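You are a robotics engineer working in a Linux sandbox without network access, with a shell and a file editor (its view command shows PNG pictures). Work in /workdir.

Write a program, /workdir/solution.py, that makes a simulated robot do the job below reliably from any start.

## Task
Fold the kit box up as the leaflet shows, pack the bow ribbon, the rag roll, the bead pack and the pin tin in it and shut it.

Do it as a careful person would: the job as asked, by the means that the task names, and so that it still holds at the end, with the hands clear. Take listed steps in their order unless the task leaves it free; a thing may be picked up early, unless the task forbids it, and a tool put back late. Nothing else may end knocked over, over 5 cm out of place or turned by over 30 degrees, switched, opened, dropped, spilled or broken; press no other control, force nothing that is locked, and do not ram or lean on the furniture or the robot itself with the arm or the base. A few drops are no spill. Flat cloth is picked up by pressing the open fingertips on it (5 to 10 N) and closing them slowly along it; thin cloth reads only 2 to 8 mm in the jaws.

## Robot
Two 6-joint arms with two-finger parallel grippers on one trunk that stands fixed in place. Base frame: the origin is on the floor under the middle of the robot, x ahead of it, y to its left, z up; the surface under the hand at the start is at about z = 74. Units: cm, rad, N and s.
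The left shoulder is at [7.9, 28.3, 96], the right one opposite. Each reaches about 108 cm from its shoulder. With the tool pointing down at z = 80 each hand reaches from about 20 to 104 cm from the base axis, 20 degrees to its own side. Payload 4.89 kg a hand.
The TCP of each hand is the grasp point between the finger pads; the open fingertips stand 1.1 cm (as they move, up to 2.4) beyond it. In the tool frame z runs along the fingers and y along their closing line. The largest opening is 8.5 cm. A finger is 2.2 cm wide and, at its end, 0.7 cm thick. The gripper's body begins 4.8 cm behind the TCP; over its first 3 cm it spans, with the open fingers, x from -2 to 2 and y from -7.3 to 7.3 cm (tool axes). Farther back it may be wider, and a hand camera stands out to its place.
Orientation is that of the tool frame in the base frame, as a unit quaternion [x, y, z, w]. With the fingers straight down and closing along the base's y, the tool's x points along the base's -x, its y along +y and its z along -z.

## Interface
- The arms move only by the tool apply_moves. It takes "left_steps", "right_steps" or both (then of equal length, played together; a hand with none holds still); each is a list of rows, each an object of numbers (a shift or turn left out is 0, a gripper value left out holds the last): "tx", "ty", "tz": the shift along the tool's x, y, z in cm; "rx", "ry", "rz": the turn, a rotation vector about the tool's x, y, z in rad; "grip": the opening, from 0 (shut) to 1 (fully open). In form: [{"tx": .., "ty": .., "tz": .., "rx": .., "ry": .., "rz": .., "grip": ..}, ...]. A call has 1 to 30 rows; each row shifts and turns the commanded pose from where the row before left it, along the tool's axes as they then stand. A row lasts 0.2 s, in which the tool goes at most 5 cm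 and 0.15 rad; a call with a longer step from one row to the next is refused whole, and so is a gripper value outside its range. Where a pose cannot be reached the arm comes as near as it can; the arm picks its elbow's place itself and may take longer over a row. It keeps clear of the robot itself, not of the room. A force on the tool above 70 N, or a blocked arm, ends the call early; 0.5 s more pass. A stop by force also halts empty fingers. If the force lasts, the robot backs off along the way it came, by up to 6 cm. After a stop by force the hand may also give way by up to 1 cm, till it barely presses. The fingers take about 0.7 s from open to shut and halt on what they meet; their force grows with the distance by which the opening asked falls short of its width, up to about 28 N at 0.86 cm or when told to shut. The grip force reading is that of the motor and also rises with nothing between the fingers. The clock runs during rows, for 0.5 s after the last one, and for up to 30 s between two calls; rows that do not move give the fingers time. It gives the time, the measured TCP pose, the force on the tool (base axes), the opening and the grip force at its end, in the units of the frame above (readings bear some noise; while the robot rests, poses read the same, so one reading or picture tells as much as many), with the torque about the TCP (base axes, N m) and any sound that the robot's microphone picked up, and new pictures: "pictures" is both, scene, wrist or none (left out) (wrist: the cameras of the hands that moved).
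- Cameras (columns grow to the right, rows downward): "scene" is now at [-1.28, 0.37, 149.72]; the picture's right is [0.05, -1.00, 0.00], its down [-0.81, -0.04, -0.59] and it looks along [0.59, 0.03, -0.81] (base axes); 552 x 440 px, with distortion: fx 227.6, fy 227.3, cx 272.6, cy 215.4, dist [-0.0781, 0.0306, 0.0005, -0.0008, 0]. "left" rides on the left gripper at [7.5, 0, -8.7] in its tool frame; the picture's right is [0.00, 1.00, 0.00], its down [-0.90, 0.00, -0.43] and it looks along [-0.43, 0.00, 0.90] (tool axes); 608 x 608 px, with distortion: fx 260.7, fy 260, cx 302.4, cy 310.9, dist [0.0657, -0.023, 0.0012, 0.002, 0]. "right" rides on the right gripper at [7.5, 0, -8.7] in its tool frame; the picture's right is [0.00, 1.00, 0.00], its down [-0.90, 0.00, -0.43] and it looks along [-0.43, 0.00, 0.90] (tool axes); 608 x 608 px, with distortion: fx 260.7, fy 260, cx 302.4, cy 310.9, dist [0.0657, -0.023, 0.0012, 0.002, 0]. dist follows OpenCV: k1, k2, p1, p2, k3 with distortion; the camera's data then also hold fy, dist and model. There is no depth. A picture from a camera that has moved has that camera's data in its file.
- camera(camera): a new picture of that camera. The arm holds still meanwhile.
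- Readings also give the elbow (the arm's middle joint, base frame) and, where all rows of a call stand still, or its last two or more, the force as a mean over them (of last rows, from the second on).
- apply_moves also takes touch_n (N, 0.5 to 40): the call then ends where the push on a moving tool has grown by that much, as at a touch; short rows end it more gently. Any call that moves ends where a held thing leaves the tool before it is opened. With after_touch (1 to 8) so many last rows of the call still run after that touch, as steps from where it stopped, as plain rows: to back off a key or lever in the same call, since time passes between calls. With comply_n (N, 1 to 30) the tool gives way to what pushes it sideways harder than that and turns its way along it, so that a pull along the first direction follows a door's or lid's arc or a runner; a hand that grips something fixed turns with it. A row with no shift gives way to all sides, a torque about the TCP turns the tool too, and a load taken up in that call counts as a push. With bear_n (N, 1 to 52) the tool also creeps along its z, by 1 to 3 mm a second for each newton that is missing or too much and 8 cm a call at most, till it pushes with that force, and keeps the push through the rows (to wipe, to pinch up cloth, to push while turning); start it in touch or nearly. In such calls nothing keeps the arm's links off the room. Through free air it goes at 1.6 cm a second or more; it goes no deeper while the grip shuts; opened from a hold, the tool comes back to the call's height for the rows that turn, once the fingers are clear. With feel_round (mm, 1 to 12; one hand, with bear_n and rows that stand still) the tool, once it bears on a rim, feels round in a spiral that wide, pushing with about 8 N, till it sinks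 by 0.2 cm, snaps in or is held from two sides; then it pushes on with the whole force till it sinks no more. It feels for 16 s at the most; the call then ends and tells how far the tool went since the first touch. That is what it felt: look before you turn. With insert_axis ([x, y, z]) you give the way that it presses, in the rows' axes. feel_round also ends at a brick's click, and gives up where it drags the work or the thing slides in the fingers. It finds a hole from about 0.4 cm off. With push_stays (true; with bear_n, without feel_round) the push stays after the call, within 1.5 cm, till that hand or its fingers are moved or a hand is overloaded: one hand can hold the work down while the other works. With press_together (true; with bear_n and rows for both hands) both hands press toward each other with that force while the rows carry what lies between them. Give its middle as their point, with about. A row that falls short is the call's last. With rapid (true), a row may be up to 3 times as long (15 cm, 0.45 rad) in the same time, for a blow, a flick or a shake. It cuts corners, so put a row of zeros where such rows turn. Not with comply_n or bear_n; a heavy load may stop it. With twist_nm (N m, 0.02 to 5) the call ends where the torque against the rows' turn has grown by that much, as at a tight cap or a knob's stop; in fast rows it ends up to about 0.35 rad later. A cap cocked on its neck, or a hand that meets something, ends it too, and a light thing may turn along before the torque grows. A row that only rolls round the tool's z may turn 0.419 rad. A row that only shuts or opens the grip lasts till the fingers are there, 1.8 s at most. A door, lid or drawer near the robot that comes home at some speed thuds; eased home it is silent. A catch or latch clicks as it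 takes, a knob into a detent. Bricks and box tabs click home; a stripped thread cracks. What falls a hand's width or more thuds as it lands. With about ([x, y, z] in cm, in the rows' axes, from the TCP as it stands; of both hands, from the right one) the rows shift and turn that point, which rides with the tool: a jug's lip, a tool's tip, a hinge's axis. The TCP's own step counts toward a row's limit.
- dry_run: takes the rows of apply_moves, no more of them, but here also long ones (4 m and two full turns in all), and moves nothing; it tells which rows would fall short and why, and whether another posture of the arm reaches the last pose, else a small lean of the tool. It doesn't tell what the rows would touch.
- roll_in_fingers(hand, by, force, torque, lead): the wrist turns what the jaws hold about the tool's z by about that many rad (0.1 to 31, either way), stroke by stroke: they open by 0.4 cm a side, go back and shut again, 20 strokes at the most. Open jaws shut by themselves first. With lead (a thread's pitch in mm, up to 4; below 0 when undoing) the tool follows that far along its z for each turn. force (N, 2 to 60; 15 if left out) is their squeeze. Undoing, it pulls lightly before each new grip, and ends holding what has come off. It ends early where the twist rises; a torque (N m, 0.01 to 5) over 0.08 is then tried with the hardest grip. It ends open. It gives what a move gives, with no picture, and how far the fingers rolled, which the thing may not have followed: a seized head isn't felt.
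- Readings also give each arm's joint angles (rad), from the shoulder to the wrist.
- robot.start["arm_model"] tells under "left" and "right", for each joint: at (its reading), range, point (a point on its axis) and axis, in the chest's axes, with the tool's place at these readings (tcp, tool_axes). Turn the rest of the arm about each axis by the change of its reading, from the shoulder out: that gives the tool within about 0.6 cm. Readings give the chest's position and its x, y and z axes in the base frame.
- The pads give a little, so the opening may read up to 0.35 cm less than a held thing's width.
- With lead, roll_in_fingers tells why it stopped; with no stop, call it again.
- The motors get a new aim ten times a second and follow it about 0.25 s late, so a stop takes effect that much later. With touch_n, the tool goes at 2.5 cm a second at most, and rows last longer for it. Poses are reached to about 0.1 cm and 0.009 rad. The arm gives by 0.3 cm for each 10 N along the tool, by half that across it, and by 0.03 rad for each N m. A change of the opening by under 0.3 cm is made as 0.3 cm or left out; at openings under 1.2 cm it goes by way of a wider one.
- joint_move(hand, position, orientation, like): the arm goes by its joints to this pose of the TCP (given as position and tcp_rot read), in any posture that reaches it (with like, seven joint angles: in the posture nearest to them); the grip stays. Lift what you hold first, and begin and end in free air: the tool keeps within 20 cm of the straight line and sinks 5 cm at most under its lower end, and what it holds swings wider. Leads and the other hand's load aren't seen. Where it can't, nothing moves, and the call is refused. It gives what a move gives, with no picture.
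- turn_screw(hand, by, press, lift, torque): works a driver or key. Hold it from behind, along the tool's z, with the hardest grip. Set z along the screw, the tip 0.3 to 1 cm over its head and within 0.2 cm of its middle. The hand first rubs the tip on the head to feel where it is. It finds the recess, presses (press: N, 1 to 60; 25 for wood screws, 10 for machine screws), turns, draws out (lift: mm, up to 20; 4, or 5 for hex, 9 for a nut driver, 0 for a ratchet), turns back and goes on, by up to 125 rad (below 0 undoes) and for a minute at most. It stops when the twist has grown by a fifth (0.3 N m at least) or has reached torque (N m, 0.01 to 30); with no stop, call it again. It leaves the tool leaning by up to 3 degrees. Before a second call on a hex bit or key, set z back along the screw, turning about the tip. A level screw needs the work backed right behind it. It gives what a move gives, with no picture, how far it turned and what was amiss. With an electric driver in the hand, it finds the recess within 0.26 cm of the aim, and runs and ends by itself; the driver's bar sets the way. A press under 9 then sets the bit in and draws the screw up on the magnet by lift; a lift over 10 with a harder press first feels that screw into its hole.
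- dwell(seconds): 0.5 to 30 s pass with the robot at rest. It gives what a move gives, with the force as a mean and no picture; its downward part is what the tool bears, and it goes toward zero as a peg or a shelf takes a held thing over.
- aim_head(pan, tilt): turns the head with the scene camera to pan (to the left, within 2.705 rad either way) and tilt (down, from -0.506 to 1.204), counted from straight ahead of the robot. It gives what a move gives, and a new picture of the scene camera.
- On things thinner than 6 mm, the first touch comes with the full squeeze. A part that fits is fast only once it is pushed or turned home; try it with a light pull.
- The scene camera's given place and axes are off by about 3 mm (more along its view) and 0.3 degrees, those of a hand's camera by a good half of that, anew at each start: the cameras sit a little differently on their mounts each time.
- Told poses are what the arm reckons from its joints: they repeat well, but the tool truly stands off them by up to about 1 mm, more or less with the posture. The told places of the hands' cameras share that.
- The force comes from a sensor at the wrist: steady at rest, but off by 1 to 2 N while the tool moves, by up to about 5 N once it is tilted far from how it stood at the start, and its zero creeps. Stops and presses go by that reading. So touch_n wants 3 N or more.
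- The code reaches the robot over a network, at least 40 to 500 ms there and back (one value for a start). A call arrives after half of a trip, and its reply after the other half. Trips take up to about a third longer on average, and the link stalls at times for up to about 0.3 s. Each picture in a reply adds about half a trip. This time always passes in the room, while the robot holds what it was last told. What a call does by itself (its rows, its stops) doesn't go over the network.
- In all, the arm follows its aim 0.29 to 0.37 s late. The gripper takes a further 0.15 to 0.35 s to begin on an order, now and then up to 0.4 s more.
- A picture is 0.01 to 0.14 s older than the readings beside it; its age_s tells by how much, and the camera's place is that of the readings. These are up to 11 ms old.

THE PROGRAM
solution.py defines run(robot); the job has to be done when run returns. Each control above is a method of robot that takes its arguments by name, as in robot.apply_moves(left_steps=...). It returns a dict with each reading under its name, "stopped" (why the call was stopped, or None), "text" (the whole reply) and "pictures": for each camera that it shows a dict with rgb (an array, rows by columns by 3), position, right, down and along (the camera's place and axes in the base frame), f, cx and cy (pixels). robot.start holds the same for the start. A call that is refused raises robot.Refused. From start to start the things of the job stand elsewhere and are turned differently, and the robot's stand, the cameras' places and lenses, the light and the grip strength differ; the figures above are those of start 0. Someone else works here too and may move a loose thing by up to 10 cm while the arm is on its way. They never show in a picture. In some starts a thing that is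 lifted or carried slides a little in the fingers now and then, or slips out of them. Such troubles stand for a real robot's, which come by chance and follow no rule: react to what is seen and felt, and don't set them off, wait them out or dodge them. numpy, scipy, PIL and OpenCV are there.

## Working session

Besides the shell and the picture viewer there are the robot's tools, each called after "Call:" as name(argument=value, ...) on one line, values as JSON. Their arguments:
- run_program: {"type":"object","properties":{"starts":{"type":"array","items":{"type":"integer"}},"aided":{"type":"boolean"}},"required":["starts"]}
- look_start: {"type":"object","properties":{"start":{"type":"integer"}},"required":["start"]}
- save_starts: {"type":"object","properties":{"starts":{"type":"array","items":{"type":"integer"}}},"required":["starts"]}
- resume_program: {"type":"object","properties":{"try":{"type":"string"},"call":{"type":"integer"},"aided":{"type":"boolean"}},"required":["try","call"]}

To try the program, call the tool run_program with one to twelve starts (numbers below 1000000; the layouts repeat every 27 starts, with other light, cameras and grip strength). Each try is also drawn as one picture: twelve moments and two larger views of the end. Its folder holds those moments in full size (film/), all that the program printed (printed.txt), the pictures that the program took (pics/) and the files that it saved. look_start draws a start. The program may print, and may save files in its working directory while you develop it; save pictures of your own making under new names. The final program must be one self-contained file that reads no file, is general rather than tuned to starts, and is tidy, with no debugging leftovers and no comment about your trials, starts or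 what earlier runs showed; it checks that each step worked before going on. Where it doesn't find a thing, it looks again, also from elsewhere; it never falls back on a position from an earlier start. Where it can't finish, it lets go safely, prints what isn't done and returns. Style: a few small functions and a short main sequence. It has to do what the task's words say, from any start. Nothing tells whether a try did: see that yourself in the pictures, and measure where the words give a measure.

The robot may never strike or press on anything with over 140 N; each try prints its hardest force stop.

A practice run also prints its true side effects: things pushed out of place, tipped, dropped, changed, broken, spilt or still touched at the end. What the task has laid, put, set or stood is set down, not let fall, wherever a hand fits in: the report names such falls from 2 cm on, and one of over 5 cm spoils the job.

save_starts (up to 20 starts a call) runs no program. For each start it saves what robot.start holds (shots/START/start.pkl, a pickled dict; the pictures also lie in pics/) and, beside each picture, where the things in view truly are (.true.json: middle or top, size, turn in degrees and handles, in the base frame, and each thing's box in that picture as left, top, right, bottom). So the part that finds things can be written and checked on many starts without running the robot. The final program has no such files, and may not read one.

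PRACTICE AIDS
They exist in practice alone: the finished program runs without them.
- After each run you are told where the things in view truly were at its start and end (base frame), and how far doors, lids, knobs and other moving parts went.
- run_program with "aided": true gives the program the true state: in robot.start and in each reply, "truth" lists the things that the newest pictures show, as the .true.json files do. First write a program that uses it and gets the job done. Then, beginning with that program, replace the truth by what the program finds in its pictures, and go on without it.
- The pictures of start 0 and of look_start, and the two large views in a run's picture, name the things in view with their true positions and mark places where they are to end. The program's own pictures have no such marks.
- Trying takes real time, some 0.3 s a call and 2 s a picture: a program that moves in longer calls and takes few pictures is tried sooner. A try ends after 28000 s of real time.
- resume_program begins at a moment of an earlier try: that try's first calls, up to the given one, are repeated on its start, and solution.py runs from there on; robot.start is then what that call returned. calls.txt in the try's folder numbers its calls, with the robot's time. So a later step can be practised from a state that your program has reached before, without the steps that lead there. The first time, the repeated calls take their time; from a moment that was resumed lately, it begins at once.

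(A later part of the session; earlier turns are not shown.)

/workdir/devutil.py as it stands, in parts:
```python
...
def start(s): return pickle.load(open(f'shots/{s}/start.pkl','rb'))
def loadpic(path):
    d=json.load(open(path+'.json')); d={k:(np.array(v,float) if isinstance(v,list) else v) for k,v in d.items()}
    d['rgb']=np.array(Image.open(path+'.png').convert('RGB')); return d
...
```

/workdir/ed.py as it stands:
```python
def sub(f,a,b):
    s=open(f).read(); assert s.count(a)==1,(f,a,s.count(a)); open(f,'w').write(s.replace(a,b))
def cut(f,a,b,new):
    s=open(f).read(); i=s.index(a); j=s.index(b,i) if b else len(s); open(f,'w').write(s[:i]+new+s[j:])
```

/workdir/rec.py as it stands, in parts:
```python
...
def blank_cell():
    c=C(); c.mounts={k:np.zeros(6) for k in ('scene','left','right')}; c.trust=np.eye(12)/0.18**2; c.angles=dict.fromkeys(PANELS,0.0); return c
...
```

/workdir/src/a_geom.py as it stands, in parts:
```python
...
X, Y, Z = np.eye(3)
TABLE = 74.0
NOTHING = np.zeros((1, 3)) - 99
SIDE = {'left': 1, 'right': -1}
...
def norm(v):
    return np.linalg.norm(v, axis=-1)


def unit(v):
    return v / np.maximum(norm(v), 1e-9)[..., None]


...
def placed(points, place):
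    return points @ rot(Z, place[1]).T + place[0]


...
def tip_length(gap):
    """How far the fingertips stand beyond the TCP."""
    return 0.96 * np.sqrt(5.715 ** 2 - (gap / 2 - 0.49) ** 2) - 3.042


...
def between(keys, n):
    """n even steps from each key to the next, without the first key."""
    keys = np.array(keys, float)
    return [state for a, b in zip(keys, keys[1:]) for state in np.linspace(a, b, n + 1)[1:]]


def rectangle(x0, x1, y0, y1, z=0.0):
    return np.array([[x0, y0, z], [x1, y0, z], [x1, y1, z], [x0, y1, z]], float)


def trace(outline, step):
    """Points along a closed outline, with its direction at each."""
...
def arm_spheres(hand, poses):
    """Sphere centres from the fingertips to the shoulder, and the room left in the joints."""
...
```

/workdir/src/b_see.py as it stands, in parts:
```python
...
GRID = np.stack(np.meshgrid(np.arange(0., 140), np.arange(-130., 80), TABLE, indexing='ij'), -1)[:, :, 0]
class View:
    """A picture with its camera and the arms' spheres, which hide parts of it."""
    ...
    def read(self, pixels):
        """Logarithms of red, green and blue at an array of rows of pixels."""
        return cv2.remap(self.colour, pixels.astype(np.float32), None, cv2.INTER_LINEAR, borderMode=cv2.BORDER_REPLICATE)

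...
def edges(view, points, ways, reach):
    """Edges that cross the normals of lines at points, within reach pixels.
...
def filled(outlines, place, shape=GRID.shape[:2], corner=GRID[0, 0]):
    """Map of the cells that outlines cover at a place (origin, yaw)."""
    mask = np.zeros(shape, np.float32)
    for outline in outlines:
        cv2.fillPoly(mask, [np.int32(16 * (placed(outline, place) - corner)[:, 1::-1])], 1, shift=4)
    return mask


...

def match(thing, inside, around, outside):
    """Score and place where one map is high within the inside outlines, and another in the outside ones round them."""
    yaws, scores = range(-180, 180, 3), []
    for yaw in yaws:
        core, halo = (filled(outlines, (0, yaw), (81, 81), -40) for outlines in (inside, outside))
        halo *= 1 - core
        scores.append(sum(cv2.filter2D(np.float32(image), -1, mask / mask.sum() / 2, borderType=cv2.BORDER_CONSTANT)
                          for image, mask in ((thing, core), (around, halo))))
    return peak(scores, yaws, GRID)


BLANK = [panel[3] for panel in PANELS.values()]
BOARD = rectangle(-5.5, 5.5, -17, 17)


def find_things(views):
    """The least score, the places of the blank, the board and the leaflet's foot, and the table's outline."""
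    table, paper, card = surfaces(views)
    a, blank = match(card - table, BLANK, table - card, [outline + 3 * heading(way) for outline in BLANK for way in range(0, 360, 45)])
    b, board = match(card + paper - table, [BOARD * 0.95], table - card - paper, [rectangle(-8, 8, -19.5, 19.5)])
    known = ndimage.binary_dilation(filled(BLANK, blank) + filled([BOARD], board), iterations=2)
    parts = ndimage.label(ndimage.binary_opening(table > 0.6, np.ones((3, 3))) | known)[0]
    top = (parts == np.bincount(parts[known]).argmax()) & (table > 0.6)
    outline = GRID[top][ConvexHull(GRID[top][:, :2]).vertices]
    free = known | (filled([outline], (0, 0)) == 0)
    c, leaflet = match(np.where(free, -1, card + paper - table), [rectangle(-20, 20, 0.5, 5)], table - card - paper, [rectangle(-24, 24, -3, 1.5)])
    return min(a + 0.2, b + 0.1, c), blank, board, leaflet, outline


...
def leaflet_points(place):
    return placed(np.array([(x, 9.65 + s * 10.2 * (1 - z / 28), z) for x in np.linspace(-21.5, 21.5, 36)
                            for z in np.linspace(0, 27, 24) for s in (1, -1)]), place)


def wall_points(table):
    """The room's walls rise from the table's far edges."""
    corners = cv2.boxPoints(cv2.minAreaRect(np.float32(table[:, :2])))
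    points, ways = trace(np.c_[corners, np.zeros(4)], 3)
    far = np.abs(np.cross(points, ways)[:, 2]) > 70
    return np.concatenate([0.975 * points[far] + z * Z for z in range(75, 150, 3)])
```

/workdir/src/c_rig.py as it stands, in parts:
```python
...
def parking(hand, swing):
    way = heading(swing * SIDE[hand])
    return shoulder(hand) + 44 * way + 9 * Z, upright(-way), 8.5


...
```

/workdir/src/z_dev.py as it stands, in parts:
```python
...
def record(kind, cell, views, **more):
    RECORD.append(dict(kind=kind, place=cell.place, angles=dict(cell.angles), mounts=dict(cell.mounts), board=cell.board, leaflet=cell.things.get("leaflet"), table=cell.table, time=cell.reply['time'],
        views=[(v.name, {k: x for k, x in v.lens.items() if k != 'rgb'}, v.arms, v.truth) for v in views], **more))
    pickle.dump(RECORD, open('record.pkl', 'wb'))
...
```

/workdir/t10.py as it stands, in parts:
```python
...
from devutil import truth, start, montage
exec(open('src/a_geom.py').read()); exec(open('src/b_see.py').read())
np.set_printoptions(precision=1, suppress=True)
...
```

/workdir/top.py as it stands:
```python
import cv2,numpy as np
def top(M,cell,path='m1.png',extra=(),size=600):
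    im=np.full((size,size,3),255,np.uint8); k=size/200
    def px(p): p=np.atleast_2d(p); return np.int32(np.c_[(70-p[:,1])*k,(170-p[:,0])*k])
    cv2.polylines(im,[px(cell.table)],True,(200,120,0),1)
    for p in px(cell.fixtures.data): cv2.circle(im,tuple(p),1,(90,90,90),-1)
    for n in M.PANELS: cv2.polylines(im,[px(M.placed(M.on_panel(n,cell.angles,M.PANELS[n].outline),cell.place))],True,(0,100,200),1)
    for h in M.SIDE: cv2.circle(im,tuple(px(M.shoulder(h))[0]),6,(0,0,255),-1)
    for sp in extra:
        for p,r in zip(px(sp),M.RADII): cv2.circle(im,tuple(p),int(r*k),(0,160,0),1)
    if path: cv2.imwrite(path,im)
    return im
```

View /workdir/m1.png

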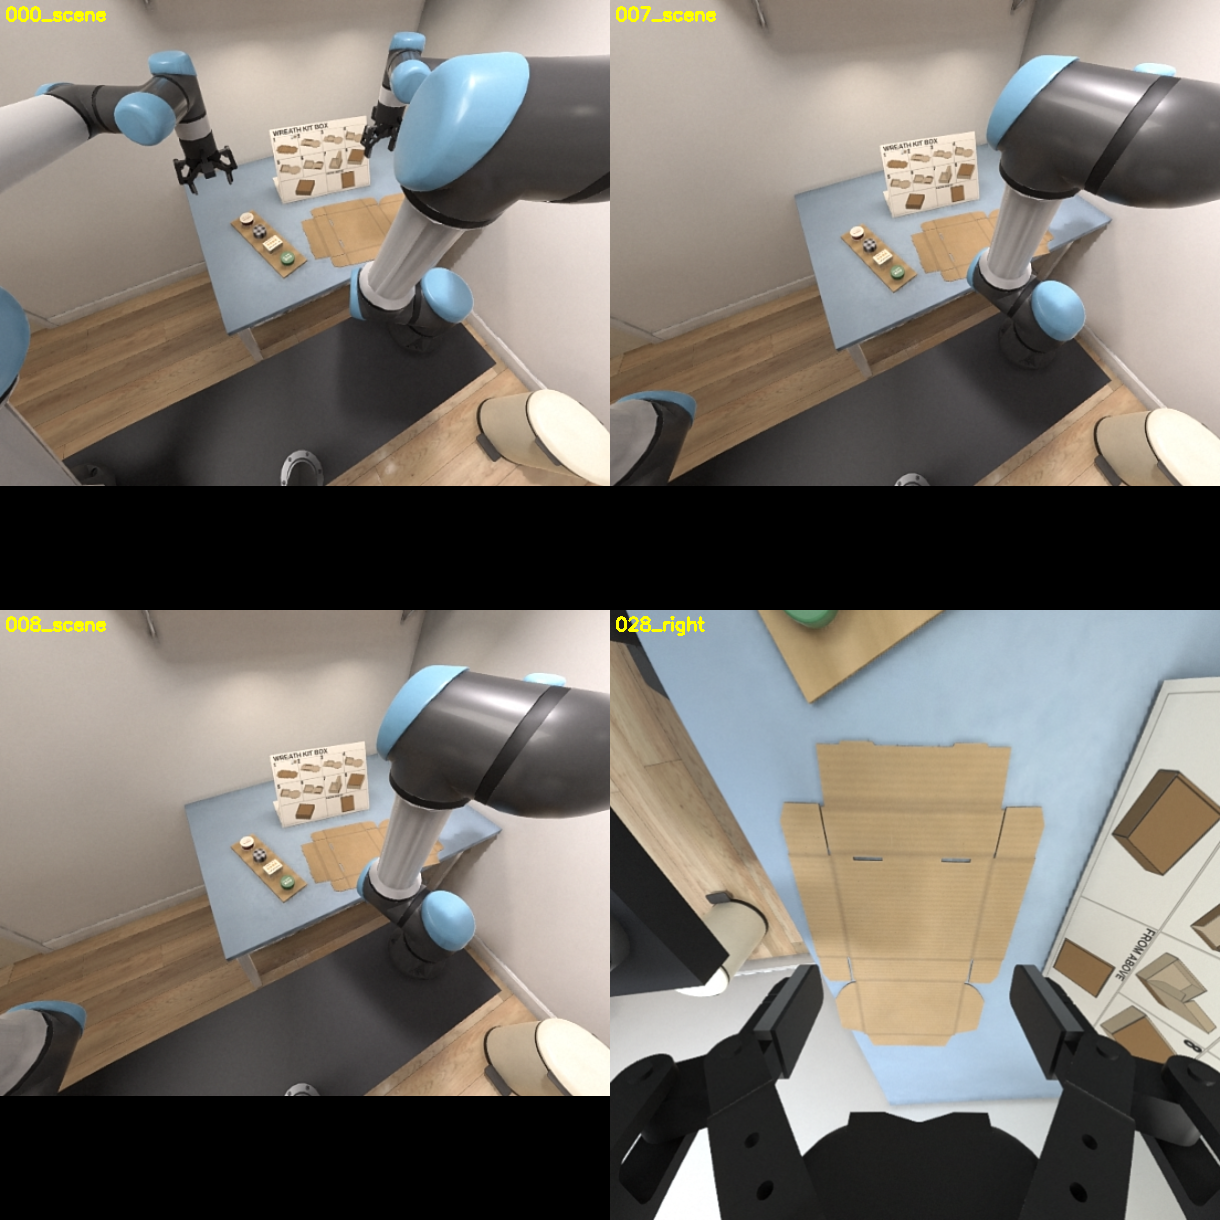

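```bash
cd /workdir; for s in 126 128 121 109; do echo "== $s"; sed -n 2,32p runs/103_start$s/log.txt | grep -v '^\[[0-9]*\] slide\|short by' | cut -c1-170 | head -24; done; grep -h -i 'hardest' runs/103_start*/printed.txt | head -12
```

```text
== 126
[80] fold_up right room 2.3 cost 0.8
[119]        rs=4 moved -0.5 0.1 0.2 s 0.77 
[125] fold_up right room 2.2 cost 0.3
[163]        rs=9 moved -1.0 -0.0 0.2 s 0.77 
[169] fold_up right room 2.3 cost 0.3
[197]        rs=11 moved -1.8 0.1 -0.6 s 0.76 
[208] fold_up right room 0.8 cost 0.0
[213]    ! right lift_edge 1085 stopped in row 10 (right hand): the force on the tool passed its limit at 70 N (the readings are from after the stop); the commanded pose 
[231]        rs=12 moved -0.8 0.1 -0.2 s 0.76 
[255]         moved 0.2 0.0 0.9 s 0.78 
[263] fold_up right room 1.8 cost 0.0
[291]        rs=16 moved -1.1 -0.1 -0.4 s 0.75 
[301] fold_up right room 1.1 cost 0.0
[311]    ! right move 1706 stopped in row 21 (right hand): the force on the tool passed its limit at 70 N (the readings are from after the stop); the commanded pose is no
[311]    ! right lift_edge 1085 stopped in row 21 (right hand): the force on the tool passed its limit at 70 N (the readings are from after the stop); the commanded pose 
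[329]        rs=17 moved -1.7 0.2 -0.7 s 0.75 
[353]         moved -0.3 -0.1 1.7 s 0.79 
[362] fold_up right room 2.4 cost 0.3
[389]        rs=19 moved -1.3 0.0 -0.2 s 0.75 
[400] fold_up right room 1.8 cost 0.0
[460]        rs=87 rfe=-13 rbe=-13 moved -0.1 0.0 0.1 s 0.77 
[466] fold_up right room 0.8 cost 0.3
[488]        ls=7 moved 0.6 -0.0 0.2 s 0.79 
[494] fold_up right room 0.9 cost 0.3
== 128
[60]         moved -0.0 0.3 -1.7 s 0.75 
[67] fold_up right room 1.5 cost 1.1
[93]        ls=7 moved 0.7 0.0 -0.1 s 0.79 
[99] fold_up right room 1.6 cost 1.1
[123]        ls=12 moved 0.9 0.3 0.6 s 0.78 
[129] fold_up right room 1.8 cost 1.1
[151]        ls=16 moved 0.6 0.2 0.1 s 0.77 
[156] fold_up right room 2.0 cost 1.1
[179]        ls=20 moved 0.1 0.2 -0.5 s 0.75 
[184] fold_up right room 1.9 cost 1.1
[242]        ls=87 lfe=-12 lbe=-12 moved 0.0 -0.0 -0.2 s 0.75 
[272]         moved -0.0 0.1 0.2 s 0.75 
[279] fold_up right room 1.8 cost 1.9
[305]        rs=4 moved -0.4 -0.1 0.1 s 0.83 
[316] fold_up right room 1.6 cost 1.6
[321]    ! right lift_edge 1085 stopped in row 11 (right hand): the force on the tool passed its limit at 70 N (the readings are from after the stop); the commanded pose 
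[338]        rs=5 moved -0.7 0.2 -0.2 s 0.84 
[349] fold_up right room 1.7 cost 1.1
[371]        rs=11 moved -1.0 0.3 -0.6 s 0.80 
[376] fold_up right room 2.4 cost 1.1
[397]        ls=90 rs=14 moved -1.2 0.2 -0.4 s 0.79 
[402] fold_up right room 2.2 cost 1.1
[423]        ls=87 rs=17 moved -0.8 0.2 -0.2 s 0.77 
[429] fold_up right room 1.5 cost 1.1
== 121
[81] fold_up left room 2.0 cost 0.0
[107]        rs=7 moved -0.4 0.1 -0.4 s 0.77 
[116] fold_up left room 2.1 cost 0.0
[141]        rs=10 moved -0.8 0.1 -0.4 s 0.75 
[150] fold_up left room 1.5 cost 0.0
[174]        rs=14 moved -0.8 0.1 -0.2 s 0.73 
[183] fold_up left room 1.0 cost 0.3
[210]        rs=15 moved -1.6 0.1 -0.8 s 0.74 
[219] fold_up left room 0.5 cost 1.1
[244]        rs=16 moved -1.3 0.2 -0.5 s 0.73 
[251] fold_up left room 0.4 cost 1.6
[277]        rs=17 moved -0.9 0.2 -0.1 s 0.73 
[283] fold_up left room 0.4 cost 1.6
[307]        rs=19 moved -0.5 0.1 -0.4 s 0.73 
[316] fold_up left room 0.4 cost 1.6
[376]        rs=86 rfe=-11 rbe=-11 moved 0.1 0.1 -0.3 s 0.77 
[405]         moved -0.0 0.0 0.2 s 0.80 
[414] fold_up left room 1.9 cost 0.8
[436]        ls=7 moved 0.8 0.1 0.5 s 0.79 
[444] fold_up left room 2.0 cost 0.8
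[467]        ls=11 moved 1.4 -0.2 -0.4 s 0.77 
[483] fold_up right room 2.4 cost 1.1
[505]        ls=15 rs=87 moved 1.4 0.2 1.8 s 0.79 
[510] fold_up right room 2.4 cost 0.8
== 109
[78]    glance says moved None
[87]         moved 0.3 0.0 -0.0 s 0.76 
[92] fold_up right room 0.5 cost 0.8
[114]        rs=8 moved -0.7 0.1 -0.6 s 0.78 
[119] fold_up right room 0.8 cost 0.3
[140]        rs=12 moved -0.8 -0.0 -0.2 s 0.77 
[145] fold_up right room 1.7 cost 0.3
[166]        rs=16 moved -0.8 0.0 -0.2 s 0.76 
[171] fold_up right room 2.2 cost 0.0
[198]        rs=17 moved -1.2 -0.1 -0.0 s 0.73 
[208] fold_up right room 1.6 cost 0.0
[234]        rs=19 moved -1.1 0.0 -0.6 s 0.74 
[244] fold_up right room 0.9 cost 0.3
[303]        rs=86 rfe=-11 rbe=-10 moved 0.0 -0.0 0.1 s 0.75 
[327]         moved -0.0 0.1 0.1 s 0.79 
[336] fold_up right room 1.5 cost 1.1
[360]        ls=8 moved 0.9 0.1 0.5 s 0.79 
[364] fold_up right room 1.4 cost 1.1
[389]        ls=12 moved 1.4 0.4 1.2 s 0.79 
[393] fold_up right room 1.3 cost 0.8
[418]        ls=16 moved 0.7 0.3 0.1 s 0.80 
[423] fold_up right room 1.2 cost 0.8
[448]        ls=19 moved 0.9 0.2 0.7 s 0.79 
[453] fold_up right room 1.0 cost 0.8
```

```bash
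cd /workdir; cp -r src src_bak_103; cat ed.py; python3 - <<'E'
from ed import *
cut('src/b_see.py','def wall_points(table):',None,'''def wall_points(table):
    """The room's walls rise from the table's far edges; a wall in shade can pass for table, hence the bounds."""
    corners = np.c_[cv2.boxPoints(cv2.minAreaRect(np.float32(table[:, :2]))), np.zeros(4)]
    near, after, _, before = np.roll(corners, -norm(corners).argmin(), 0)
    short, long = (unit(edge) * min(norm(edge), most) - 2 * unit(edge)
                   for edge, most in zip(sorted((after - near, before - near), key=norm), TABLE_SIZE))
    foot = between([near + short, near + short + long, near + long], 40)
    return np.concatenate([foot + z * Z for z in range(75, 150, 3)])
''')
sub('src/a_geom.py','TABLE = 74.0\n','TABLE, TABLE_SIZE = 74.0, (80, 125)\n')
E
tail -12 src/b_see.py; cat > t40.py <<'E'
import glob,pickle,numpy as np
src=''.join(open(f).read() for f in sorted(glob.glob('src/[a-f]_*.py'))); exec(src)
np.set_printoptions(precision=0, suppress=True, linewidth=200)
L=pickle.load(open('layouts.pkl','rb'))
seen=set()
for f in sorted(glob.glob('runs/*/record.pkl'))[::-1]:
    s=int(f.split('start')[1].split('/')[0])
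    if s in seen: continue
    try: R=pickle.load(open(f,'rb'))
    except Exception: continue
    if not R or 'table' not in R[-1]: continue
    seen.add(s); t=R[-1]['table']; w=wall_points(t)[:80]
    r=cv2.minAreaRect(np.float32(t[:,:2]))
    print(s, s%27, np.array(sorted(r[1])), round(r[2]), w[0,:2], w[39,:2], w[-1,:2], '| near', L[s%27]['table'][3,:2])
E
python3 t40.py
```

```text
def sub(f,a,b):
    s=open(f).read(); assert s.count(a)==1,(f,a,s.count(a)); open(f,'w').write(s.replace(a,b))
def cut(f,a,b,new):
    s=open(f).read(); i=s.index(a); j=s.index(b,i) if b else len(s); open(f,'w').write(s[:i]+new+s[j:])
    return placed(np.array([(x, 9.65 + s * 10.2 * (1 - z / 28), z) for x in np.linspace(-21.5, 21.5, 36)
                            for z in np.linspace(0, 27, 24) for s in (1, -1)]), place)


def wall_points(table):
    """The room's walls rise from the table's far edges; a wall in shade can pass for table, hence the bounds."""
    corners = np.c_[cv2.boxPoints(cv2.minAreaRect(np.float32(table[:, :2]))), np.zeros(4)]
    near, after, _, before = np.roll(corners, -norm(corners).argmin(), 0)
    short, long = (unit(edge) * min(norm(edge), most) - 2 * unit(edge)
                   for edge, most in zip(sorted((after - near, before - near), key=norm), TABLE_SIZE))
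    foot = between([near + short, near + short + long, near + long], 40)
    return np.concatenate([foot + z * Z for z in range(75, 150, 3)])
128 20 [ 80. 126.] 0 [97. -2.] [  97. -122.] [  19. -122.] | near [19.  2.]
126 18 [ 79. 125.] 90 [97. -8.] [  97. -128.] [  20. -128.] | near [19. -3.]
125 17 [ 80. 127.] 45 [77. 60.] [162. -24.] [106. -79.] | near [20.  8.]
124 16 [ 80. 125.] 90 [98.  3.] [  98. -117.] [  20. -117.] | near [19.  7.]
123 15 [ 80. 127.] 45 [77. 61.] [162. -24.] [106. -79.] | near [20.  8.]
122 14 [ 80. 126.] 45 [76. 75.] [161. -10.] [106. -65.] | near [19. 21.]
121 13 [ 79. 127.] 45 [76. 74.] [161. -11.] [106. -65.] | near [19. 21.]
117 9 [ 81. 125.] 90 [98.  3.] [  98. -117.] [  20. -117.] | near [20.  6.]
114 6 [ 79. 126.] 90 [101.  -2.] [ 101. -122.] [  24. -122.] | near [24.  1.]
112 4 [ 81. 127.] 1 [102.   3.] [ 103. -117.] [  25. -117.] | near [24.  6.]
111 3 [ 81. 127.] 45 [77. 67.] [162. -18.] [107. -73.] | near [20. 15.]
109 1 [105. 137.] 0 [107.   4.] [ 107. -116.] [  29. -116.] | near [29.  6.]
59 5 [ 79. 124.] 90 [97.  2.] [  97. -117.] [  20. -117.] | near [19.  6.]
80 26 [ 93. 127.] 90 [86. -1.] [  86. -121.] [   8. -121.] | near [20.  1.]
78 24 [ 80. 126.] 0 [103.  -2.] [ 103. -122.] [  25. -122.] | near [25.  1.]
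77 23 [ 80. 125.] 0 [102.  -2.] [ 102. -122.] [  24. -122.] | near [24.  1.]
73 19 [ 81. 127.] 45 [84. 61.] [169. -24.] [114. -79.] | near [27.  8.]
66 12 [ 81. 126.] 45 [76. 81.] [161.  -4.] [106. -59.] | near [19. 29.]
65 11 [ 80. 125.] 0 [97. -2.] [  97. -122.] [  19. -122.] | near [20.  1.]
64 10 [ 81. 126.] 45 [77. 75.] [162. -10.] [107. -65.] | near [20. 22.]
62 8 [ 81. 127.] 45 [77. 53.] [162. -32.] [107. -87.] | near [19.  2.]
61 7 [ 80. 125.] 90 [98. -2.] [  98. -122.] [  20. -122.] | near [19.  1.]
56 2 [ 81. 125.] 45 [77. 61.] [162. -24.] [107. -79.] | near [19.  7.]
54 0 [ 81. 127.] 45 [78. 67.] [163. -17.] [107. -72.] | near [19. 14.]
52 25 [ 81. 127.] 89 [98. -2.] [  97. -122.] [  19. -122.] | near [19.  1.]
49 22 [ 81. 127.] 45 [80. 77.] [165.  -8.] [110. -63.] | near [23. 24.]
48 21 [ 80. 126.] 0 [98. -1.] [  98. -121.] [  20. -121.] | near [20.  1.]
47 20 [ 81. 125.] 0 [98. -2.] [  98. -122.] [  20. -122.] | near [19.  2.]
46 19 [ 81. 127.] 45 [84. 61.] [169. -24.] [114. -79.] | near [27.  8.]
45 18 [ 80. 125.] 0 [97. -7.] [  97. -127.] [  19. -127.] | near [19. -3.]
43 16 [ 80. 126.] 0 [97.  3.] [  97. -117.] [  19. -117.] | near [19.  7.]
36 9 [ 79. 125.] 90 [96.  3.] [  96. -117.] [  19. -117.] | near [20.  6.]
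34 7 [ 81. 126.] 1 [97. -1.] [  98. -121.] [  20. -122.] | near [19.  1.]
33 6 [ 80. 128.] 89 [103.  -1.] [ 102. -121.] [  24. -120.] | near [24.  1.]
31 4 [ 84. 125.] 0 [103.   3.] [ 103. -117.] [  25. -117.] | near [24.  6.]
30 3 [ 81. 127.] 45 [76. 68.] [161. -17.] [106. -72.] | near [20. 15.]
```

```bash
cd /workdir; grep -l find_things t*.py rec.py top.py; cat rec.py; for f in $(grep -l find_things t*.py | tail -2); do echo "== $f"; cat $f; done; cat runs/103_start109/pics/014_left.json
```

```text
t10.py
t9.py
import glob,json,pickle,os,time,sys
import numpy as np, cv2
src=''.join(open(f).read() for f in sorted(glob.glob('src/[a-f]_*.py')))
exec(compile(src,'all','exec'))
np.set_printoptions(precision=2, suppress=True, linewidth=200)
SHORT = {n: ''.join(w[0] for w in n.split()) if ' ' in n else n[:2] for n in PANELS}
RUNS=sorted(glob.glob('runs/080_start*')+glob.glob('runs/081_start*'))
class C: pass
def blank_cell():
    c=C(); c.mounts={k:np.zeros(6) for k in ('scene','left','right')}; c.trust=np.eye(12)/0.18**2; c.angles=dict.fromkeys(PANELS,0.0); return c
def records(run):
    R=pickle.load(open(run+'/record.pkl','rb')); J=[(f,json.load(open(f))) for f in sorted(glob.glob(run+'/pics/*.json'))]; k=0
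    for r in R:
        r['files']=[]
        for name,lens,arms,truth in r['views']:
            c=[i for i,(f,j) in enumerate(J) if f.endswith(name+'.json') and abs(np.array(j['position'])-lens['position']).max()<0.011 and abs(j['age_s']-lens['age_s'])<0.0011]
            i=min(c,key=lambda i:abs(i-k-1)); k=i; r['files'].append(J[i][0][:-5]+'.png')
    return R
def views_of(r,cell):
    out=[]
    for (name,lens,arms,truth),f in zip(r['views'],r['files']):
        v=View(name,{**lens,'rgb':cv2.imread(f)[:,:,::-1]},arms,cell.mounts[name]); v.truth=truth; v.file=f; out.append(v)
    return out
def draw(views,place,angles,path='m1.png',scale=2,size=620,cols=2):
    ims=[]
    for v in views:
        im=cv2.resize(np.ascontiguousarray(v.lens['rgb'][:,:,::-1]),None,fx=scale,fy=scale,interpolation=cv2.INTER_CUBIC); px=np.array([[304,304.]])
        for _,P,W,o in sighted([v],place,angles,PANELS):
            w,m=nearest(*edges(v,P,W,4)[:2],1.5); px=v.project(P)
            for p,k in zip((px+0.5)*scale-0.5,w): cv2.circle(im,tuple(np.int32(p*8)),8,(0,255,0) if k>0.45 else (0,0,255),-1,cv2.LINE_AA,3)
        lo,hi=px.min(0)*scale-20,px.max(0)*scale+20; s=int(min((hi-lo).max(),608*scale)); c=np.clip((lo+hi)/2-s/2,0,608*scale-s).astype(int)
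        im=cv2.resize(im[c[1]:c[1]+s,c[0]:c[0]+s],(size,size),interpolation=cv2.INTER_AREA); cv2.putText(im,v.file[-22:-4],(5,15),0,0.5,(0,255,255),1); ims.append(im)
    while len(ims)%cols: ims.append(0*ims[0])
    im=np.vstack([np.hstack(ims[i:i+cols]) for i in range(0,len(ims),cols)])
    if path: cv2.imwrite(path,im)
    return im
== t10.py
import numpy as np, cv2, sys, time, pickle
from devutil import truth, start, montage
exec(open('src/a_geom.py').read()); exec(open('src/b_see.py').read())
np.set_printoptions(precision=1, suppress=True)
def arms(st):
    out=[]
    for h in SIDE:
        R=Rotation.from_quat(st[h+'_tcp_rot']).as_matrix()
        out.append(arm_spheres(h,[(st[h+'_position']+tip_length(8.5)*R[:,2],R,8.5)])[0][0])
    return np.concatenate(out)
out={}
for s in range(27):
    st=start(s); T=truth(s)
    sc,b,g,l,tb=find_things([View(c,p,arms(st)) for c,p in st['pictures'].items()])
    b=(np.r_[T['kit box']['centre'][:2],74],T['kit box']['yaw'])
    if s==22: l=(placed(np.array([-21.,0,0]),b)*[1,1,1]+[0,4,0],-75)
    # the real table: near edge and left end from the hull
    a=45 if b[0][0]>60 else 0
    q=unplaced(tb,(0*Z,a)); x0=np.sort(q[:,0])[0]; y1=q[:,1].max()
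    if a==0: x0=tb[tb[:,1]>-10][:,0].min()
    table=placed(rectangle(x0,x0+75,y1-130,y1),(0*Z,a))
    goods={n:((np.r_[T[n]['centre'][:2],74.9],T[n]['yaw']+90) if n in T else (placed(np.array([0,12.45-8.3*k,0.9]),g),g[1]+90)) for k,n in enumerate(GOODS)}
    out[s]=dict(box=b,board=g,leaflet=l,table=table,goods=goods); print(s,round(x0,1),round(y1,1),[n for n in GOODS if n not in T], end='; ')
pickle.dump(out,open('layouts.pkl','wb'))
== t9.py
import numpy as np, cv2, sys, time
from devutil import truth, start, montage
exec(open('src/a_geom.py').read()); exec(open('src/b_see.py').read())
np.set_printoptions(precision=1, suppress=True)
def arms(st):
    out=[]
    for h in SIDE:
        R=Rotation.from_quat(st[h+'_tcp_rot']).as_matrix()
        out.append(arm_spheres(h,[(st[h+'_position']+tip_length(8.5)*R[:,2],R,8.5)])[0][0])
    return np.concatenate(out)
ims=[]
for s in range(27):
    st=start(s); T=truth(s); t=time.time()
    views=[View(c,p,arms(st)) for c,p in st['pictures'].items()]
    sc,b,g,l,tb=find_things(views); b,g,l=[(q,*p) for q,p in zip(sc,(b,g,l))]
    def err(f,n,m=360):
        return '%.2f '%f[0]+(f"{f[1][:2]-T[n]['centre'][:2]} {(f[2]-T[n]['yaw']+m/2)%m-m/2}" if n in T else f'({f[1][:2]} {f[2]})')
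    lc=(l[0],l[1]+rot(Z,l[2])@[0,9.65,0],l[2])
    print(s,err(b,'kit box'),'|',err(g,'goods board',180),'|',err(lc,'box leaflet'),'%.1f s'%(time.time()-t))
    im=(surfaces(views)[::-1].transpose(1,2,0)*255).astype(np.uint8); im=cv2.resize(im,None,fx=1.3,fy=1.3).copy()
    for f,os in ((b,[p[3] for p in PANELS.values()]),(g,[rectangle(-5.5,5.5,-17,17)]),(l,[rectangle(-21,21,0,19.3)]),((0,0,0),[tb])):
        for o in os: cv2.polylines(im,[np.int32(((o@rot(Z,f[2]).T+f[1]-GRID[0,0])[:,1::-1]+.5)*1.3)],True,(255,255,255),1)
    cv2.putText(im,str(s),(3,14),0,0.5,(255,255,255),1); ims.append(im)
montage(ims,6,'m1.png')
{"position": [37.33, -45.28, 106.1], "right": [-0.929, 0.1432, -0.3412], "down": [0.0463, 0.9599, 0.2766], "along": [0.3672, 0.2412, -0.8983], "f": 260.7, "cx": 302.4, "cy": 310.9, "fy": 260.0, "dist": [0.0657, -0.023, 0.0012, 0.002, 0], "model": "radial", "age_s": 0.021}
```

```bash
cd /workdir; cp src_bak_103/a_geom.py src_bak_103/b_see.py src/; python3 - <<'E'
from ed import *
f='src/b_see.py'
sub(f,'''        core, halo = (filled(outlines, (0, yaw), (81, 81), -40) for outlines in (inside, outside))
''','''        core, halo = (filled(outlines, (0, yaw), (2 * reach + 1,) * 2, -reach) for outlines in (inside, outside))
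''')
sub(f,'''    yaws, scores = range(-180, 180, 3), []
''','''    yaws, scores, reach = range(-180, 180, 3), [], int(norm(np.concatenate(outside)).max())
''')
sub(f,'''BOARD = rectangle(-5.5, 5.5, -17, 17)
''','''BOARD, TABLETOP = rectangle(-5.5, 5.5, -17, 17), rectangle(-39.5, 39.5, -62, 62)
''')
sub(f,'''    parts = ndimage.label(ndimage.binary_opening(table > 0.6, np.ones((3, 3))) | known)[0]
    top = (parts == np.bincount(parts[known]).argmax()) & (table > 0.6)
    outline = GRID[top][ConvexHull(GRID[top][:, :2]).vertices]
''','''    top = np.maximum(table, known)
    outline = placed(TABLETOP, match(top, [TABLETOP], -top, [TABLETOP * 1.1])[1])
''')
cut(f,'def wall_points(table):',None,'''def wall_points(table):
    """The room's walls rise from the table's far edges."""
    points, ways = trace(table, 3)
    far = np.abs(np.cross(points, ways)[:, 2]) > 70
    return np.concatenate([points[far] * [0.98, 0.98, 1] + z * Z for z in range(0, 75, 3)])
''')
E
cat > t41.py <<'E'
from rec import *
from devutil import start, loadpic
from multiprocessing import Pool
np.set_printoptions(precision=0, suppress=True, linewidth=200)
L=pickle.load(open('layouts.pkl','rb'))
def arms(st):
    out=[]
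    for h in SIDE:
        R=Rotation.from_quat(st[h+'_tcp_rot']).as_matrix()
        out.append(arm_spheres(h,[(st[h+'_position']+tip_length(8.5)*R[:,2],R,8.5)])[0][0])
    return np.concatenate(out)
PARK=np.concatenate([arm_spheres(h,[parking(h,55)])[0][0] for h in SIDE])
def one(run):
    cv2.setNumThreads(1)
    s=int(run.split('start')[1]); c=blank_cell()
    R=pickle.load(open(run+'/record.pkl','rb')); J=[(f,json.load(open(f))) for f in sorted(glob.glob(run+'/pics/0[0-4]*.json'))]
    r=R[0]
    if r['time']>200 or r['kind']!='measure': return None
    V=[View(n,loadpic(f'{run}/pics/000_{n}'),arms(start(s%27)),np.zeros(6)) for n in c.mounts]
    sc=[f for f,j in J if 'scene' in f and '000_' not in f]; V.append(View('scene',loadpic(sc[0][:-5]),PARK,np.zeros(6)))
    N=[]
    for name,lens,a,truth in r['views']:
        f=[f for f,j in J if f.endswith(name+'.json') and abs(np.array(j['position'])-lens['position']).max()<0.011][0]
        N.append(View(name,loadpic(f[:-5]),a,np.zeros(6)))
    out='%d %d'%(s,s%27); last=R[-1]
    for views in (V,V+N):
        t=time.time(); score,b,g,l,tb=find_things(views); near=tb[norm(tb[:,:2]).argmin()]
        e=tb[1]-tb[0]
        out+=' | %.2f near %s yaw %.0f box %.0f board %.0f leaf %.0f %.1fs'%(score,near[:2]-L[s%27]['table'][3,:2],np.degrees(np.arctan2(e[1],e[0]))%180,norm(b[0]-r['place'][0]),norm(g[0]-last['board'][0]),norm(leaflet_points(l)-last['leaflet']).max(),time.time()-t)
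    return out
if __name__=='__main__':
    runs={}
    for f in sorted(glob.glob('runs/*/record.pkl')):
        run=f[:-11]
        try: R=pickle.load(open(f,'rb'))
        except Exception: continue
        if R and 'table' in R[-1] and R[0]['time']<200 and R[0]['kind']=='measure' and len(R[0]['views'])==6: runs[run.split('start')[1]]=run
    with Pool(4) as p:
        for o in p.imap(one,runs.values()): print(o,flush=True)
E
nproc; python3 t41.py
```

```text
2
30 3 | 0.90 near [1. 0.] yaw 45 box 1 board 2 leaf 2 5.6s | 0.93 near [1. 0.] yaw 45 box 0 board 0 leaf 0 5.4s
31 4 | 0.79 near [2. 2.] yaw 177 box 0 board 1 leaf 2 6.1s | 0.89 near [2. 2.] yaw 177 box 0 board 2 leaf 0 5.5s
33 6 | 0.80 near [3. 4.] yaw 177 box 0 board 0 leaf 0 5.5s | 0.84 near [2. 3.] yaw 177 box 0 board 0 leaf 0 5.8s
34 7 | 0.62 near [2. 4.] yaw 177 box 0 board 0 leaf 111 5.3s | 0.78 near [ 0. -0.] yaw 0 box 0 board 0 leaf 0 5.4s
36 9 | 0.89 near [-2.  1.] yaw 0 box 1 board 0 leaf 0 5.0s | 0.90 near [-2. -0.] yaw 0 box 0 board 1 leaf 0 6.5s
43 16 | 0.75 near [1. 3.] yaw 177 box 0 board 1 leaf 2 4.9s | 0.77 near [1. 2.] yaw 177 box 0 board 0 leaf 1 7.7s
45 18 | 0.88 near [3. 7.] yaw 177 box 0 board 1 leaf 110 5.2s | 0.90 near [ 0. -1.] yaw 0 box 0 board 0 leaf 0 8.2s
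46 19 | 0.88 near [0. 3.] yaw 42 box 0 board 0 leaf 2 5.1s | 0.89 near [0. 2.] yaw 42 box 0 board 0 leaf 0 6.6s
47 20 | 0.88 near [4. 6.] yaw 174 box 0 board 1 leaf 2 4.9s | 0.87 near [2. 2.] yaw 177 box 0 board 0 leaf 2 6.6s
48 21 | 0.90 near [-0.  1.] yaw 0 box 1 board 0 leaf 1 6.6s | 0.92 near [-0.  0.] yaw 0 box 0 board 0 leaf 0 6.1s
49 22 | 0.89 near [2. 0.] yaw 45 box 0 board 1 leaf 2 7.4s | 0.90 near [2. 1.] yaw 45 box 0 board 0 leaf 0 6.8s
52 25 | 0.85 near [ 6. 10.] yaw 171 box 1 board 0 leaf 108 5.5s | 0.87 near [2. 2.] yaw 177 box 0 board 0 leaf 0 6.3s
54 0 | 0.83 near [2. 0.] yaw 45 box 0 board 0 leaf 1 6.1s | 0.85 near [ 2. -1.] yaw 45 box 0 board 0 leaf 0 5.7s
56 2 | 0.84 near [1. 1.] yaw 45 box 0 board 1 leaf 1 7.7s | 0.88 near [1. 1.] yaw 45 box 0 board 1 leaf 0 5.5s
59 5 | 0.85 near [2. 3.] yaw 177 box 0 board 0 leaf 3 7.5s | 0.92 near [ 0. -1.] yaw 0 box 0 board 0 leaf 0 5.8s
61 7 | 0.84 near [2. 4.] yaw 177 box 0 board 1 leaf 0 5.1s | 0.92 near [ 0. -0.] yaw 0 box 0 board 0 leaf 0 5.7s
62 8 | 0.78 near [ 1. -2.] yaw 45 box 1 board 0 leaf 1 5.3s | 0.78 near [ 1. -2.] yaw 45 box 0 board 0 leaf 0 7.5s
64 10 | 0.80 near [ 0. -0.] yaw 45 box 0 board 0 leaf 2 6.8s | 0.84 near [ 0. -0.] yaw 45 box 0 board 0 leaf 1 6.5s
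65 11 | 0.69 near [-2.  1.] yaw 0 box 1 board 0 leaf 1 6.7s | 0.90 near [-2.  0.] yaw 0 box 0 board 0 leaf 0 8.0s
66 12 | 0.86 near [ 0. -1.] yaw 45 box 0 board 0 leaf 1 6.6s | 0.89 near [ 0. -1.] yaw 45 box 0 board 0 leaf 0 6.0s
73 19 | 0.86 near [ 0. -0.] yaw 45 box 1 board 0 leaf 7 6.2s | 0.88 near [-1.  2.] yaw 42 box 0 board 0 leaf 0 5.6s
77 23 | 0.85 near [3. 8.] yaw 174 box 0 board 0 leaf 110 6.4s | 0.92 near [2. 4.] yaw 177 box 0 board 0 leaf 0 6.0s
78 24 | 0.79 near [-0.  0.] yaw 0 box 1 board 0 leaf 1 5.5s | 0.80 near [-0.  0.] yaw 0 box 0 board 0 leaf 0 6.3s
80 26 | 0.61 near [0. 1.] yaw 0 box 1 board 0 leaf 1 7.1s | 0.74 near [-1.  1.] yaw 0 box 0 board 1 leaf 0 5.5s
109 1 | 0.81 near [0. 1.] yaw 0 box 1 board 0 leaf 1 5.4s | 0.87 near [0. 1.] yaw 0 box 0 board 1 leaf 0 6.1s
111 3 | 0.88 near [ 1. -1.] yaw 45 box 0 board 0 leaf 1 5.1s | 0.88 near [ 2. -1.] yaw 45 box 0 board 0 leaf 0 6.8s
112 4 | 0.85 near [ 0. -0.] yaw 0 box 0 board 1 leaf 0 5.7s | 0.89 near [3. 2.] yaw 177 box 0 board 0 leaf 0 7.2s
114 6 | 0.65 near [-0.  0.] yaw 0 box 0 board 1 leaf 0 6.0s | 0.82 near [-0.  0.] yaw 0 box 0 board 0 leaf 0 7.5s
117 9 | 0.86 near [3. 7.] yaw 171 box 0 board 0 leaf 0 6.7s | 0.89 near [-1. -0.] yaw 0 box 0 board 0 leaf 0 6.3s
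121 13 | 0.86 near [ 1. -0.] yaw 45 box 0 board 0 leaf 2 6.4s | 0.88 near [ 1. -0.] yaw 45 box 0 board 0 leaf 2 6.5s
122 14 | 0.89 near [0. 3.] yaw 42 box 0 board 0 leaf 1 5.7s | 0.88 near [0. 3.] yaw 42 box 0 board 0 leaf 0 6.2s
123 15 | 0.87 near [ 0. -0.] yaw 45 box 0 board 0 leaf 0 5.4s | 0.88 near [ 0. -0.] yaw 45 box 0 board 0 leaf 0 7.6s
124 16 | 0.61 near [4. 6.] yaw 174 box 1 board 1 leaf 97 7.0s | 0.77 near [-4. -1.] yaw 0 box 0 board 0 leaf 0 7.6s
125 17 | 0.92 near [-0.  0.] yaw 45 box 0 board 0 leaf 0 6.7s | 0.91 near [-0.  0.] yaw 45 box 0 board 0 leaf 1 5.6s
126 18 | 0.86 near [ 0. -1.] yaw 0 box 0 board 1 leaf 0 7.9s | 0.89 near [ 0. -2.] yaw 0 box 0 board 0 leaf 0 4.8s
128 20 | 0.90 near [2. 3.] yaw 177 box 0 board 0 leaf 1 5.9s | 0.90 near [2. 2.] yaw 177 box 0 board 0 leaf 2 5.0s
```

```bash
cd /workdir; python3 - <<'E'
from ed import *
f='src/b_see.py'
sub(f,'def match(thing, inside, around, outside):','def match(thing, inside, around, outside, yaws=range(-180, 180, 3)):')
sub(f,'''    yaws, scores, reach = range(-180, 180, 3), [], int(norm(np.concatenate(outside)).max())
''','''    scores, reach = [], int(norm(np.concatenate(outside)).max()) + 1
''')
sub(f,'''    top = np.maximum(table, known)
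    outline = placed(TABLETOP, match(top, [TABLETOP], -top, [TABLETOP * 1.1])[1])
''','''    parts = ndimage.label(ndimage.binary_opening(table > 0.6, np.ones((3, 3))) | known)[0]
    top = parts == np.bincount(parts[known]).argmax()
    yaw = cv2.minAreaRect(np.float32(GRID[top & (table > 0.6)][:, :2]))[2]
    outline = placed(TABLETOP, match(1.0 * top, [TABLETOP], -1.0 * top, [TABLETOP * 1.1], (yaw, yaw + 90))[1])
''')
E
sed -i 's/Pool(4)/Pool(2)/' t41.py; python3 t41.py
```

```text
30 3 | 0.90 near [-0.  1.] yaw 45 box 1 board 2 leaf 2 2.6s | 0.93 near [-0.  1.] yaw 45 box 0 board 0 leaf 0 2.6s
31 4 | 0.79 near [ 1. -1.] yaw 0 box 0 board 1 leaf 2 2.2s | 0.89 near [ 0. -1.] yaw 0 box 0 board 2 leaf 0 2.4s
33 6 | 0.80 near [1. 1.] yaw 0 box 0 board 0 leaf 0 2.1s | 0.84 near [1. 0.] yaw 179 box 0 board 0 leaf 0 2.2s
34 7 | 0.53 near [1. 0.] yaw 0 box 0 board 0 leaf 0 2.3s | 0.78 near [1. 0.] yaw 0 box 0 board 0 leaf 0 2.7s
36 9 | 0.89 near [-1.  1.] yaw 0 box 1 board 0 leaf 0 1.7s | 0.90 near [-1.  0.] yaw 0 box 0 board 1 leaf 0 1.9s
43 16 | 0.75 near [-3.  2.] yaw 0 box 0 board 1 leaf 2 2.7s | 0.77 near [-4. -1.] yaw 0 box 0 board 0 leaf 1 2.5s
45 18 | 0.63 near [ 1. -1.] yaw 0 box 0 board 1 leaf 8 1.7s | 0.90 near [ 1. -1.] yaw 0 box 0 board 0 leaf 0 1.9s
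46 19 | 0.88 near [0. 0.] yaw 45 box 0 board 0 leaf 2 1.9s | 0.89 near [ 1. -0.] yaw 45 box 0 board 0 leaf 0 2.2s
47 20 | 0.88 near [1. 5.] yaw 0 box 0 board 1 leaf 112 1.7s | 0.87 near [-4. -1.] yaw 0 box 0 board 0 leaf 2 2.0s
48 21 | 0.90 near [-0.  1.] yaw 0 box 1 board 0 leaf 1 1.7s | 0.92 near [-0.  1.] yaw 0 box 0 board 0 leaf 0 1.9s
49 22 | 0.89 near [2. 1.] yaw 45 box 0 board 1 leaf 2 1.7s | 0.90 near [2. 1.] yaw 45 box 0 board 0 leaf 0 1.9s
52 25 | 0.85 near [1. 8.] yaw 0 box 1 board 0 leaf 108 2.0s | 0.87 near [ 1. -1.] yaw 179 box 0 board 0 leaf 0 3.3s
54 0 | 0.83 near [2. 0.] yaw 45 box 0 board 0 leaf 1 1.8s | 0.85 near [ 2. -1.] yaw 45 box 0 board 0 leaf 0 1.9s
56 2 | 0.84 near [1. 1.] yaw 45 box 0 board 1 leaf 1 1.7s | 0.88 near [1. 1.] yaw 45 box 0 board 1 leaf 0 1.9s
59 5 | 0.85 near [1. 2.] yaw 0 box 0 board 0 leaf 3 2.5s | 0.92 near [ 1. -1.] yaw 0 box 0 board 0 leaf 0 1.8s
61 7 | 0.84 near [1. 2.] yaw 0 box 0 board 1 leaf 0 1.6s | 0.92 near [1. 0.] yaw 0 box 0 board 0 leaf 0 1.8s
62 8 | 0.78 near [ 1. -0.] yaw 45 box 1 board 0 leaf 1 1.6s | 0.78 near [ 1. -0.] yaw 45 box 0 board 0 leaf 0 1.8s
64 10 | 0.80 near [ 0. -0.] yaw 45 box 0 board 0 leaf 2 1.6s | 0.84 near [ 0. -0.] yaw 45 box 0 board 0 leaf 1 1.8s
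65 11 | 0.69 near [-1.  0.] yaw 0 box 1 board 0 leaf 1 2.1s | 0.90 near [-2.  0.] yaw 0 box 0 board 0 leaf 0 1.8s
66 12 | 0.86 near [ 0. -1.] yaw 45 box 0 board 0 leaf 1 1.7s | 0.89 near [0. 0.] yaw 45 box 0 board 0 leaf 0 2.6s
73 19 | 0.86 near [ 0. -0.] yaw 45 box 1 board 0 leaf 7 1.8s | 0.88 near [ 0. -0.] yaw 45 box 0 board 0 leaf 0 2.7s
77 23 | 0.68 near [1. 0.] yaw 0 box 0 board 0 leaf 4 2.1s | 0.92 near [1. 0.] yaw 0 box 0 board 0 leaf 0 2.0s
78 24 | 0.79 near [-0.  0.] yaw 0 box 1 board 0 leaf 1 1.8s | 0.80 near [-0.  0.] yaw 0 box 0 board 0 leaf 0 1.8s
80 26 | 0.87 near [-0.  9.] yaw 0 box 1 board 0 leaf 110 1.6s | 0.74 near [-0.  1.] yaw 0 box 0 board 1 leaf 0 1.8s
109 1 | 0.81 near [-1.  0.] yaw 1 box 1 board 0 leaf 1 1.8s | 0.87 near [-0.  1.] yaw 1 box 0 board 1 leaf 0 2.1s
111 3 | 0.88 near [ 2. -1.] yaw 45 box 0 board 0 leaf 1 1.7s | 0.88 near [ 2. -1.] yaw 45 box 0 board 0 leaf 0 1.8s
112 4 | 0.85 near [-0.  0.] yaw 0 box 0 board 1 leaf 0 2.3s | 0.89 near [-0.  0.] yaw 0 box 0 board 0 leaf 0 2.6s
114 6 | 0.65 near [-0.  0.] yaw 0 box 0 board 1 leaf 0 1.7s | 0.82 near [-0.  0.] yaw 0 box 0 board 0 leaf 0 1.9s
117 9 | 0.86 near [-0.  0.] yaw 0 box 0 board 0 leaf 0 1.7s | 0.89 near [-0.  0.] yaw 0 box 0 board 0 leaf 0 1.8s
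121 13 | 0.86 near [ 1. -0.] yaw 45 box 0 board 0 leaf 2 2.3s | 0.88 near [1. 0.] yaw 45 box 0 board 0 leaf 2 2.6s
122 14 | 0.89 near [0. 1.] yaw 45 box 0 board 0 leaf 1 1.6s | 0.88 near [1. 1.] yaw 45 box 0 board 0 leaf 0 2.0s
123 15 | 0.87 near [ 0. -0.] yaw 45 box 0 board 0 leaf 0 2.3s | 0.88 near [0. 0.] yaw 45 box 0 board 0 leaf 0 2.5s
124 16 | 0.61 near [-2.  4.] yaw 0 box 1 board 1 leaf 97 2.7s | 0.77 near [-3. -1.] yaw 0 box 0 board 0 leaf 0 2.6s
125 17 | 0.92 near [-0. -1.] yaw 45 box 0 board 0 leaf 0 2.2s | 0.91 near [-0.  0.] yaw 45 box 0 board 0 leaf 1 3.0s
126 18 | 0.86 near [ 1. -2.] yaw 0 box 0 board 1 leaf 0 1.7s | 0.89 near [ 1. -2.] yaw 0 box 0 board 0 leaf 0 1.9s
128 20 | 0.90 near [1. 7.] yaw 0 box 0 board 0 leaf 1 2.3s | 0.90 near [ 1. -1.] yaw 0 box 0 board 0 leaf 2 2.3s
```

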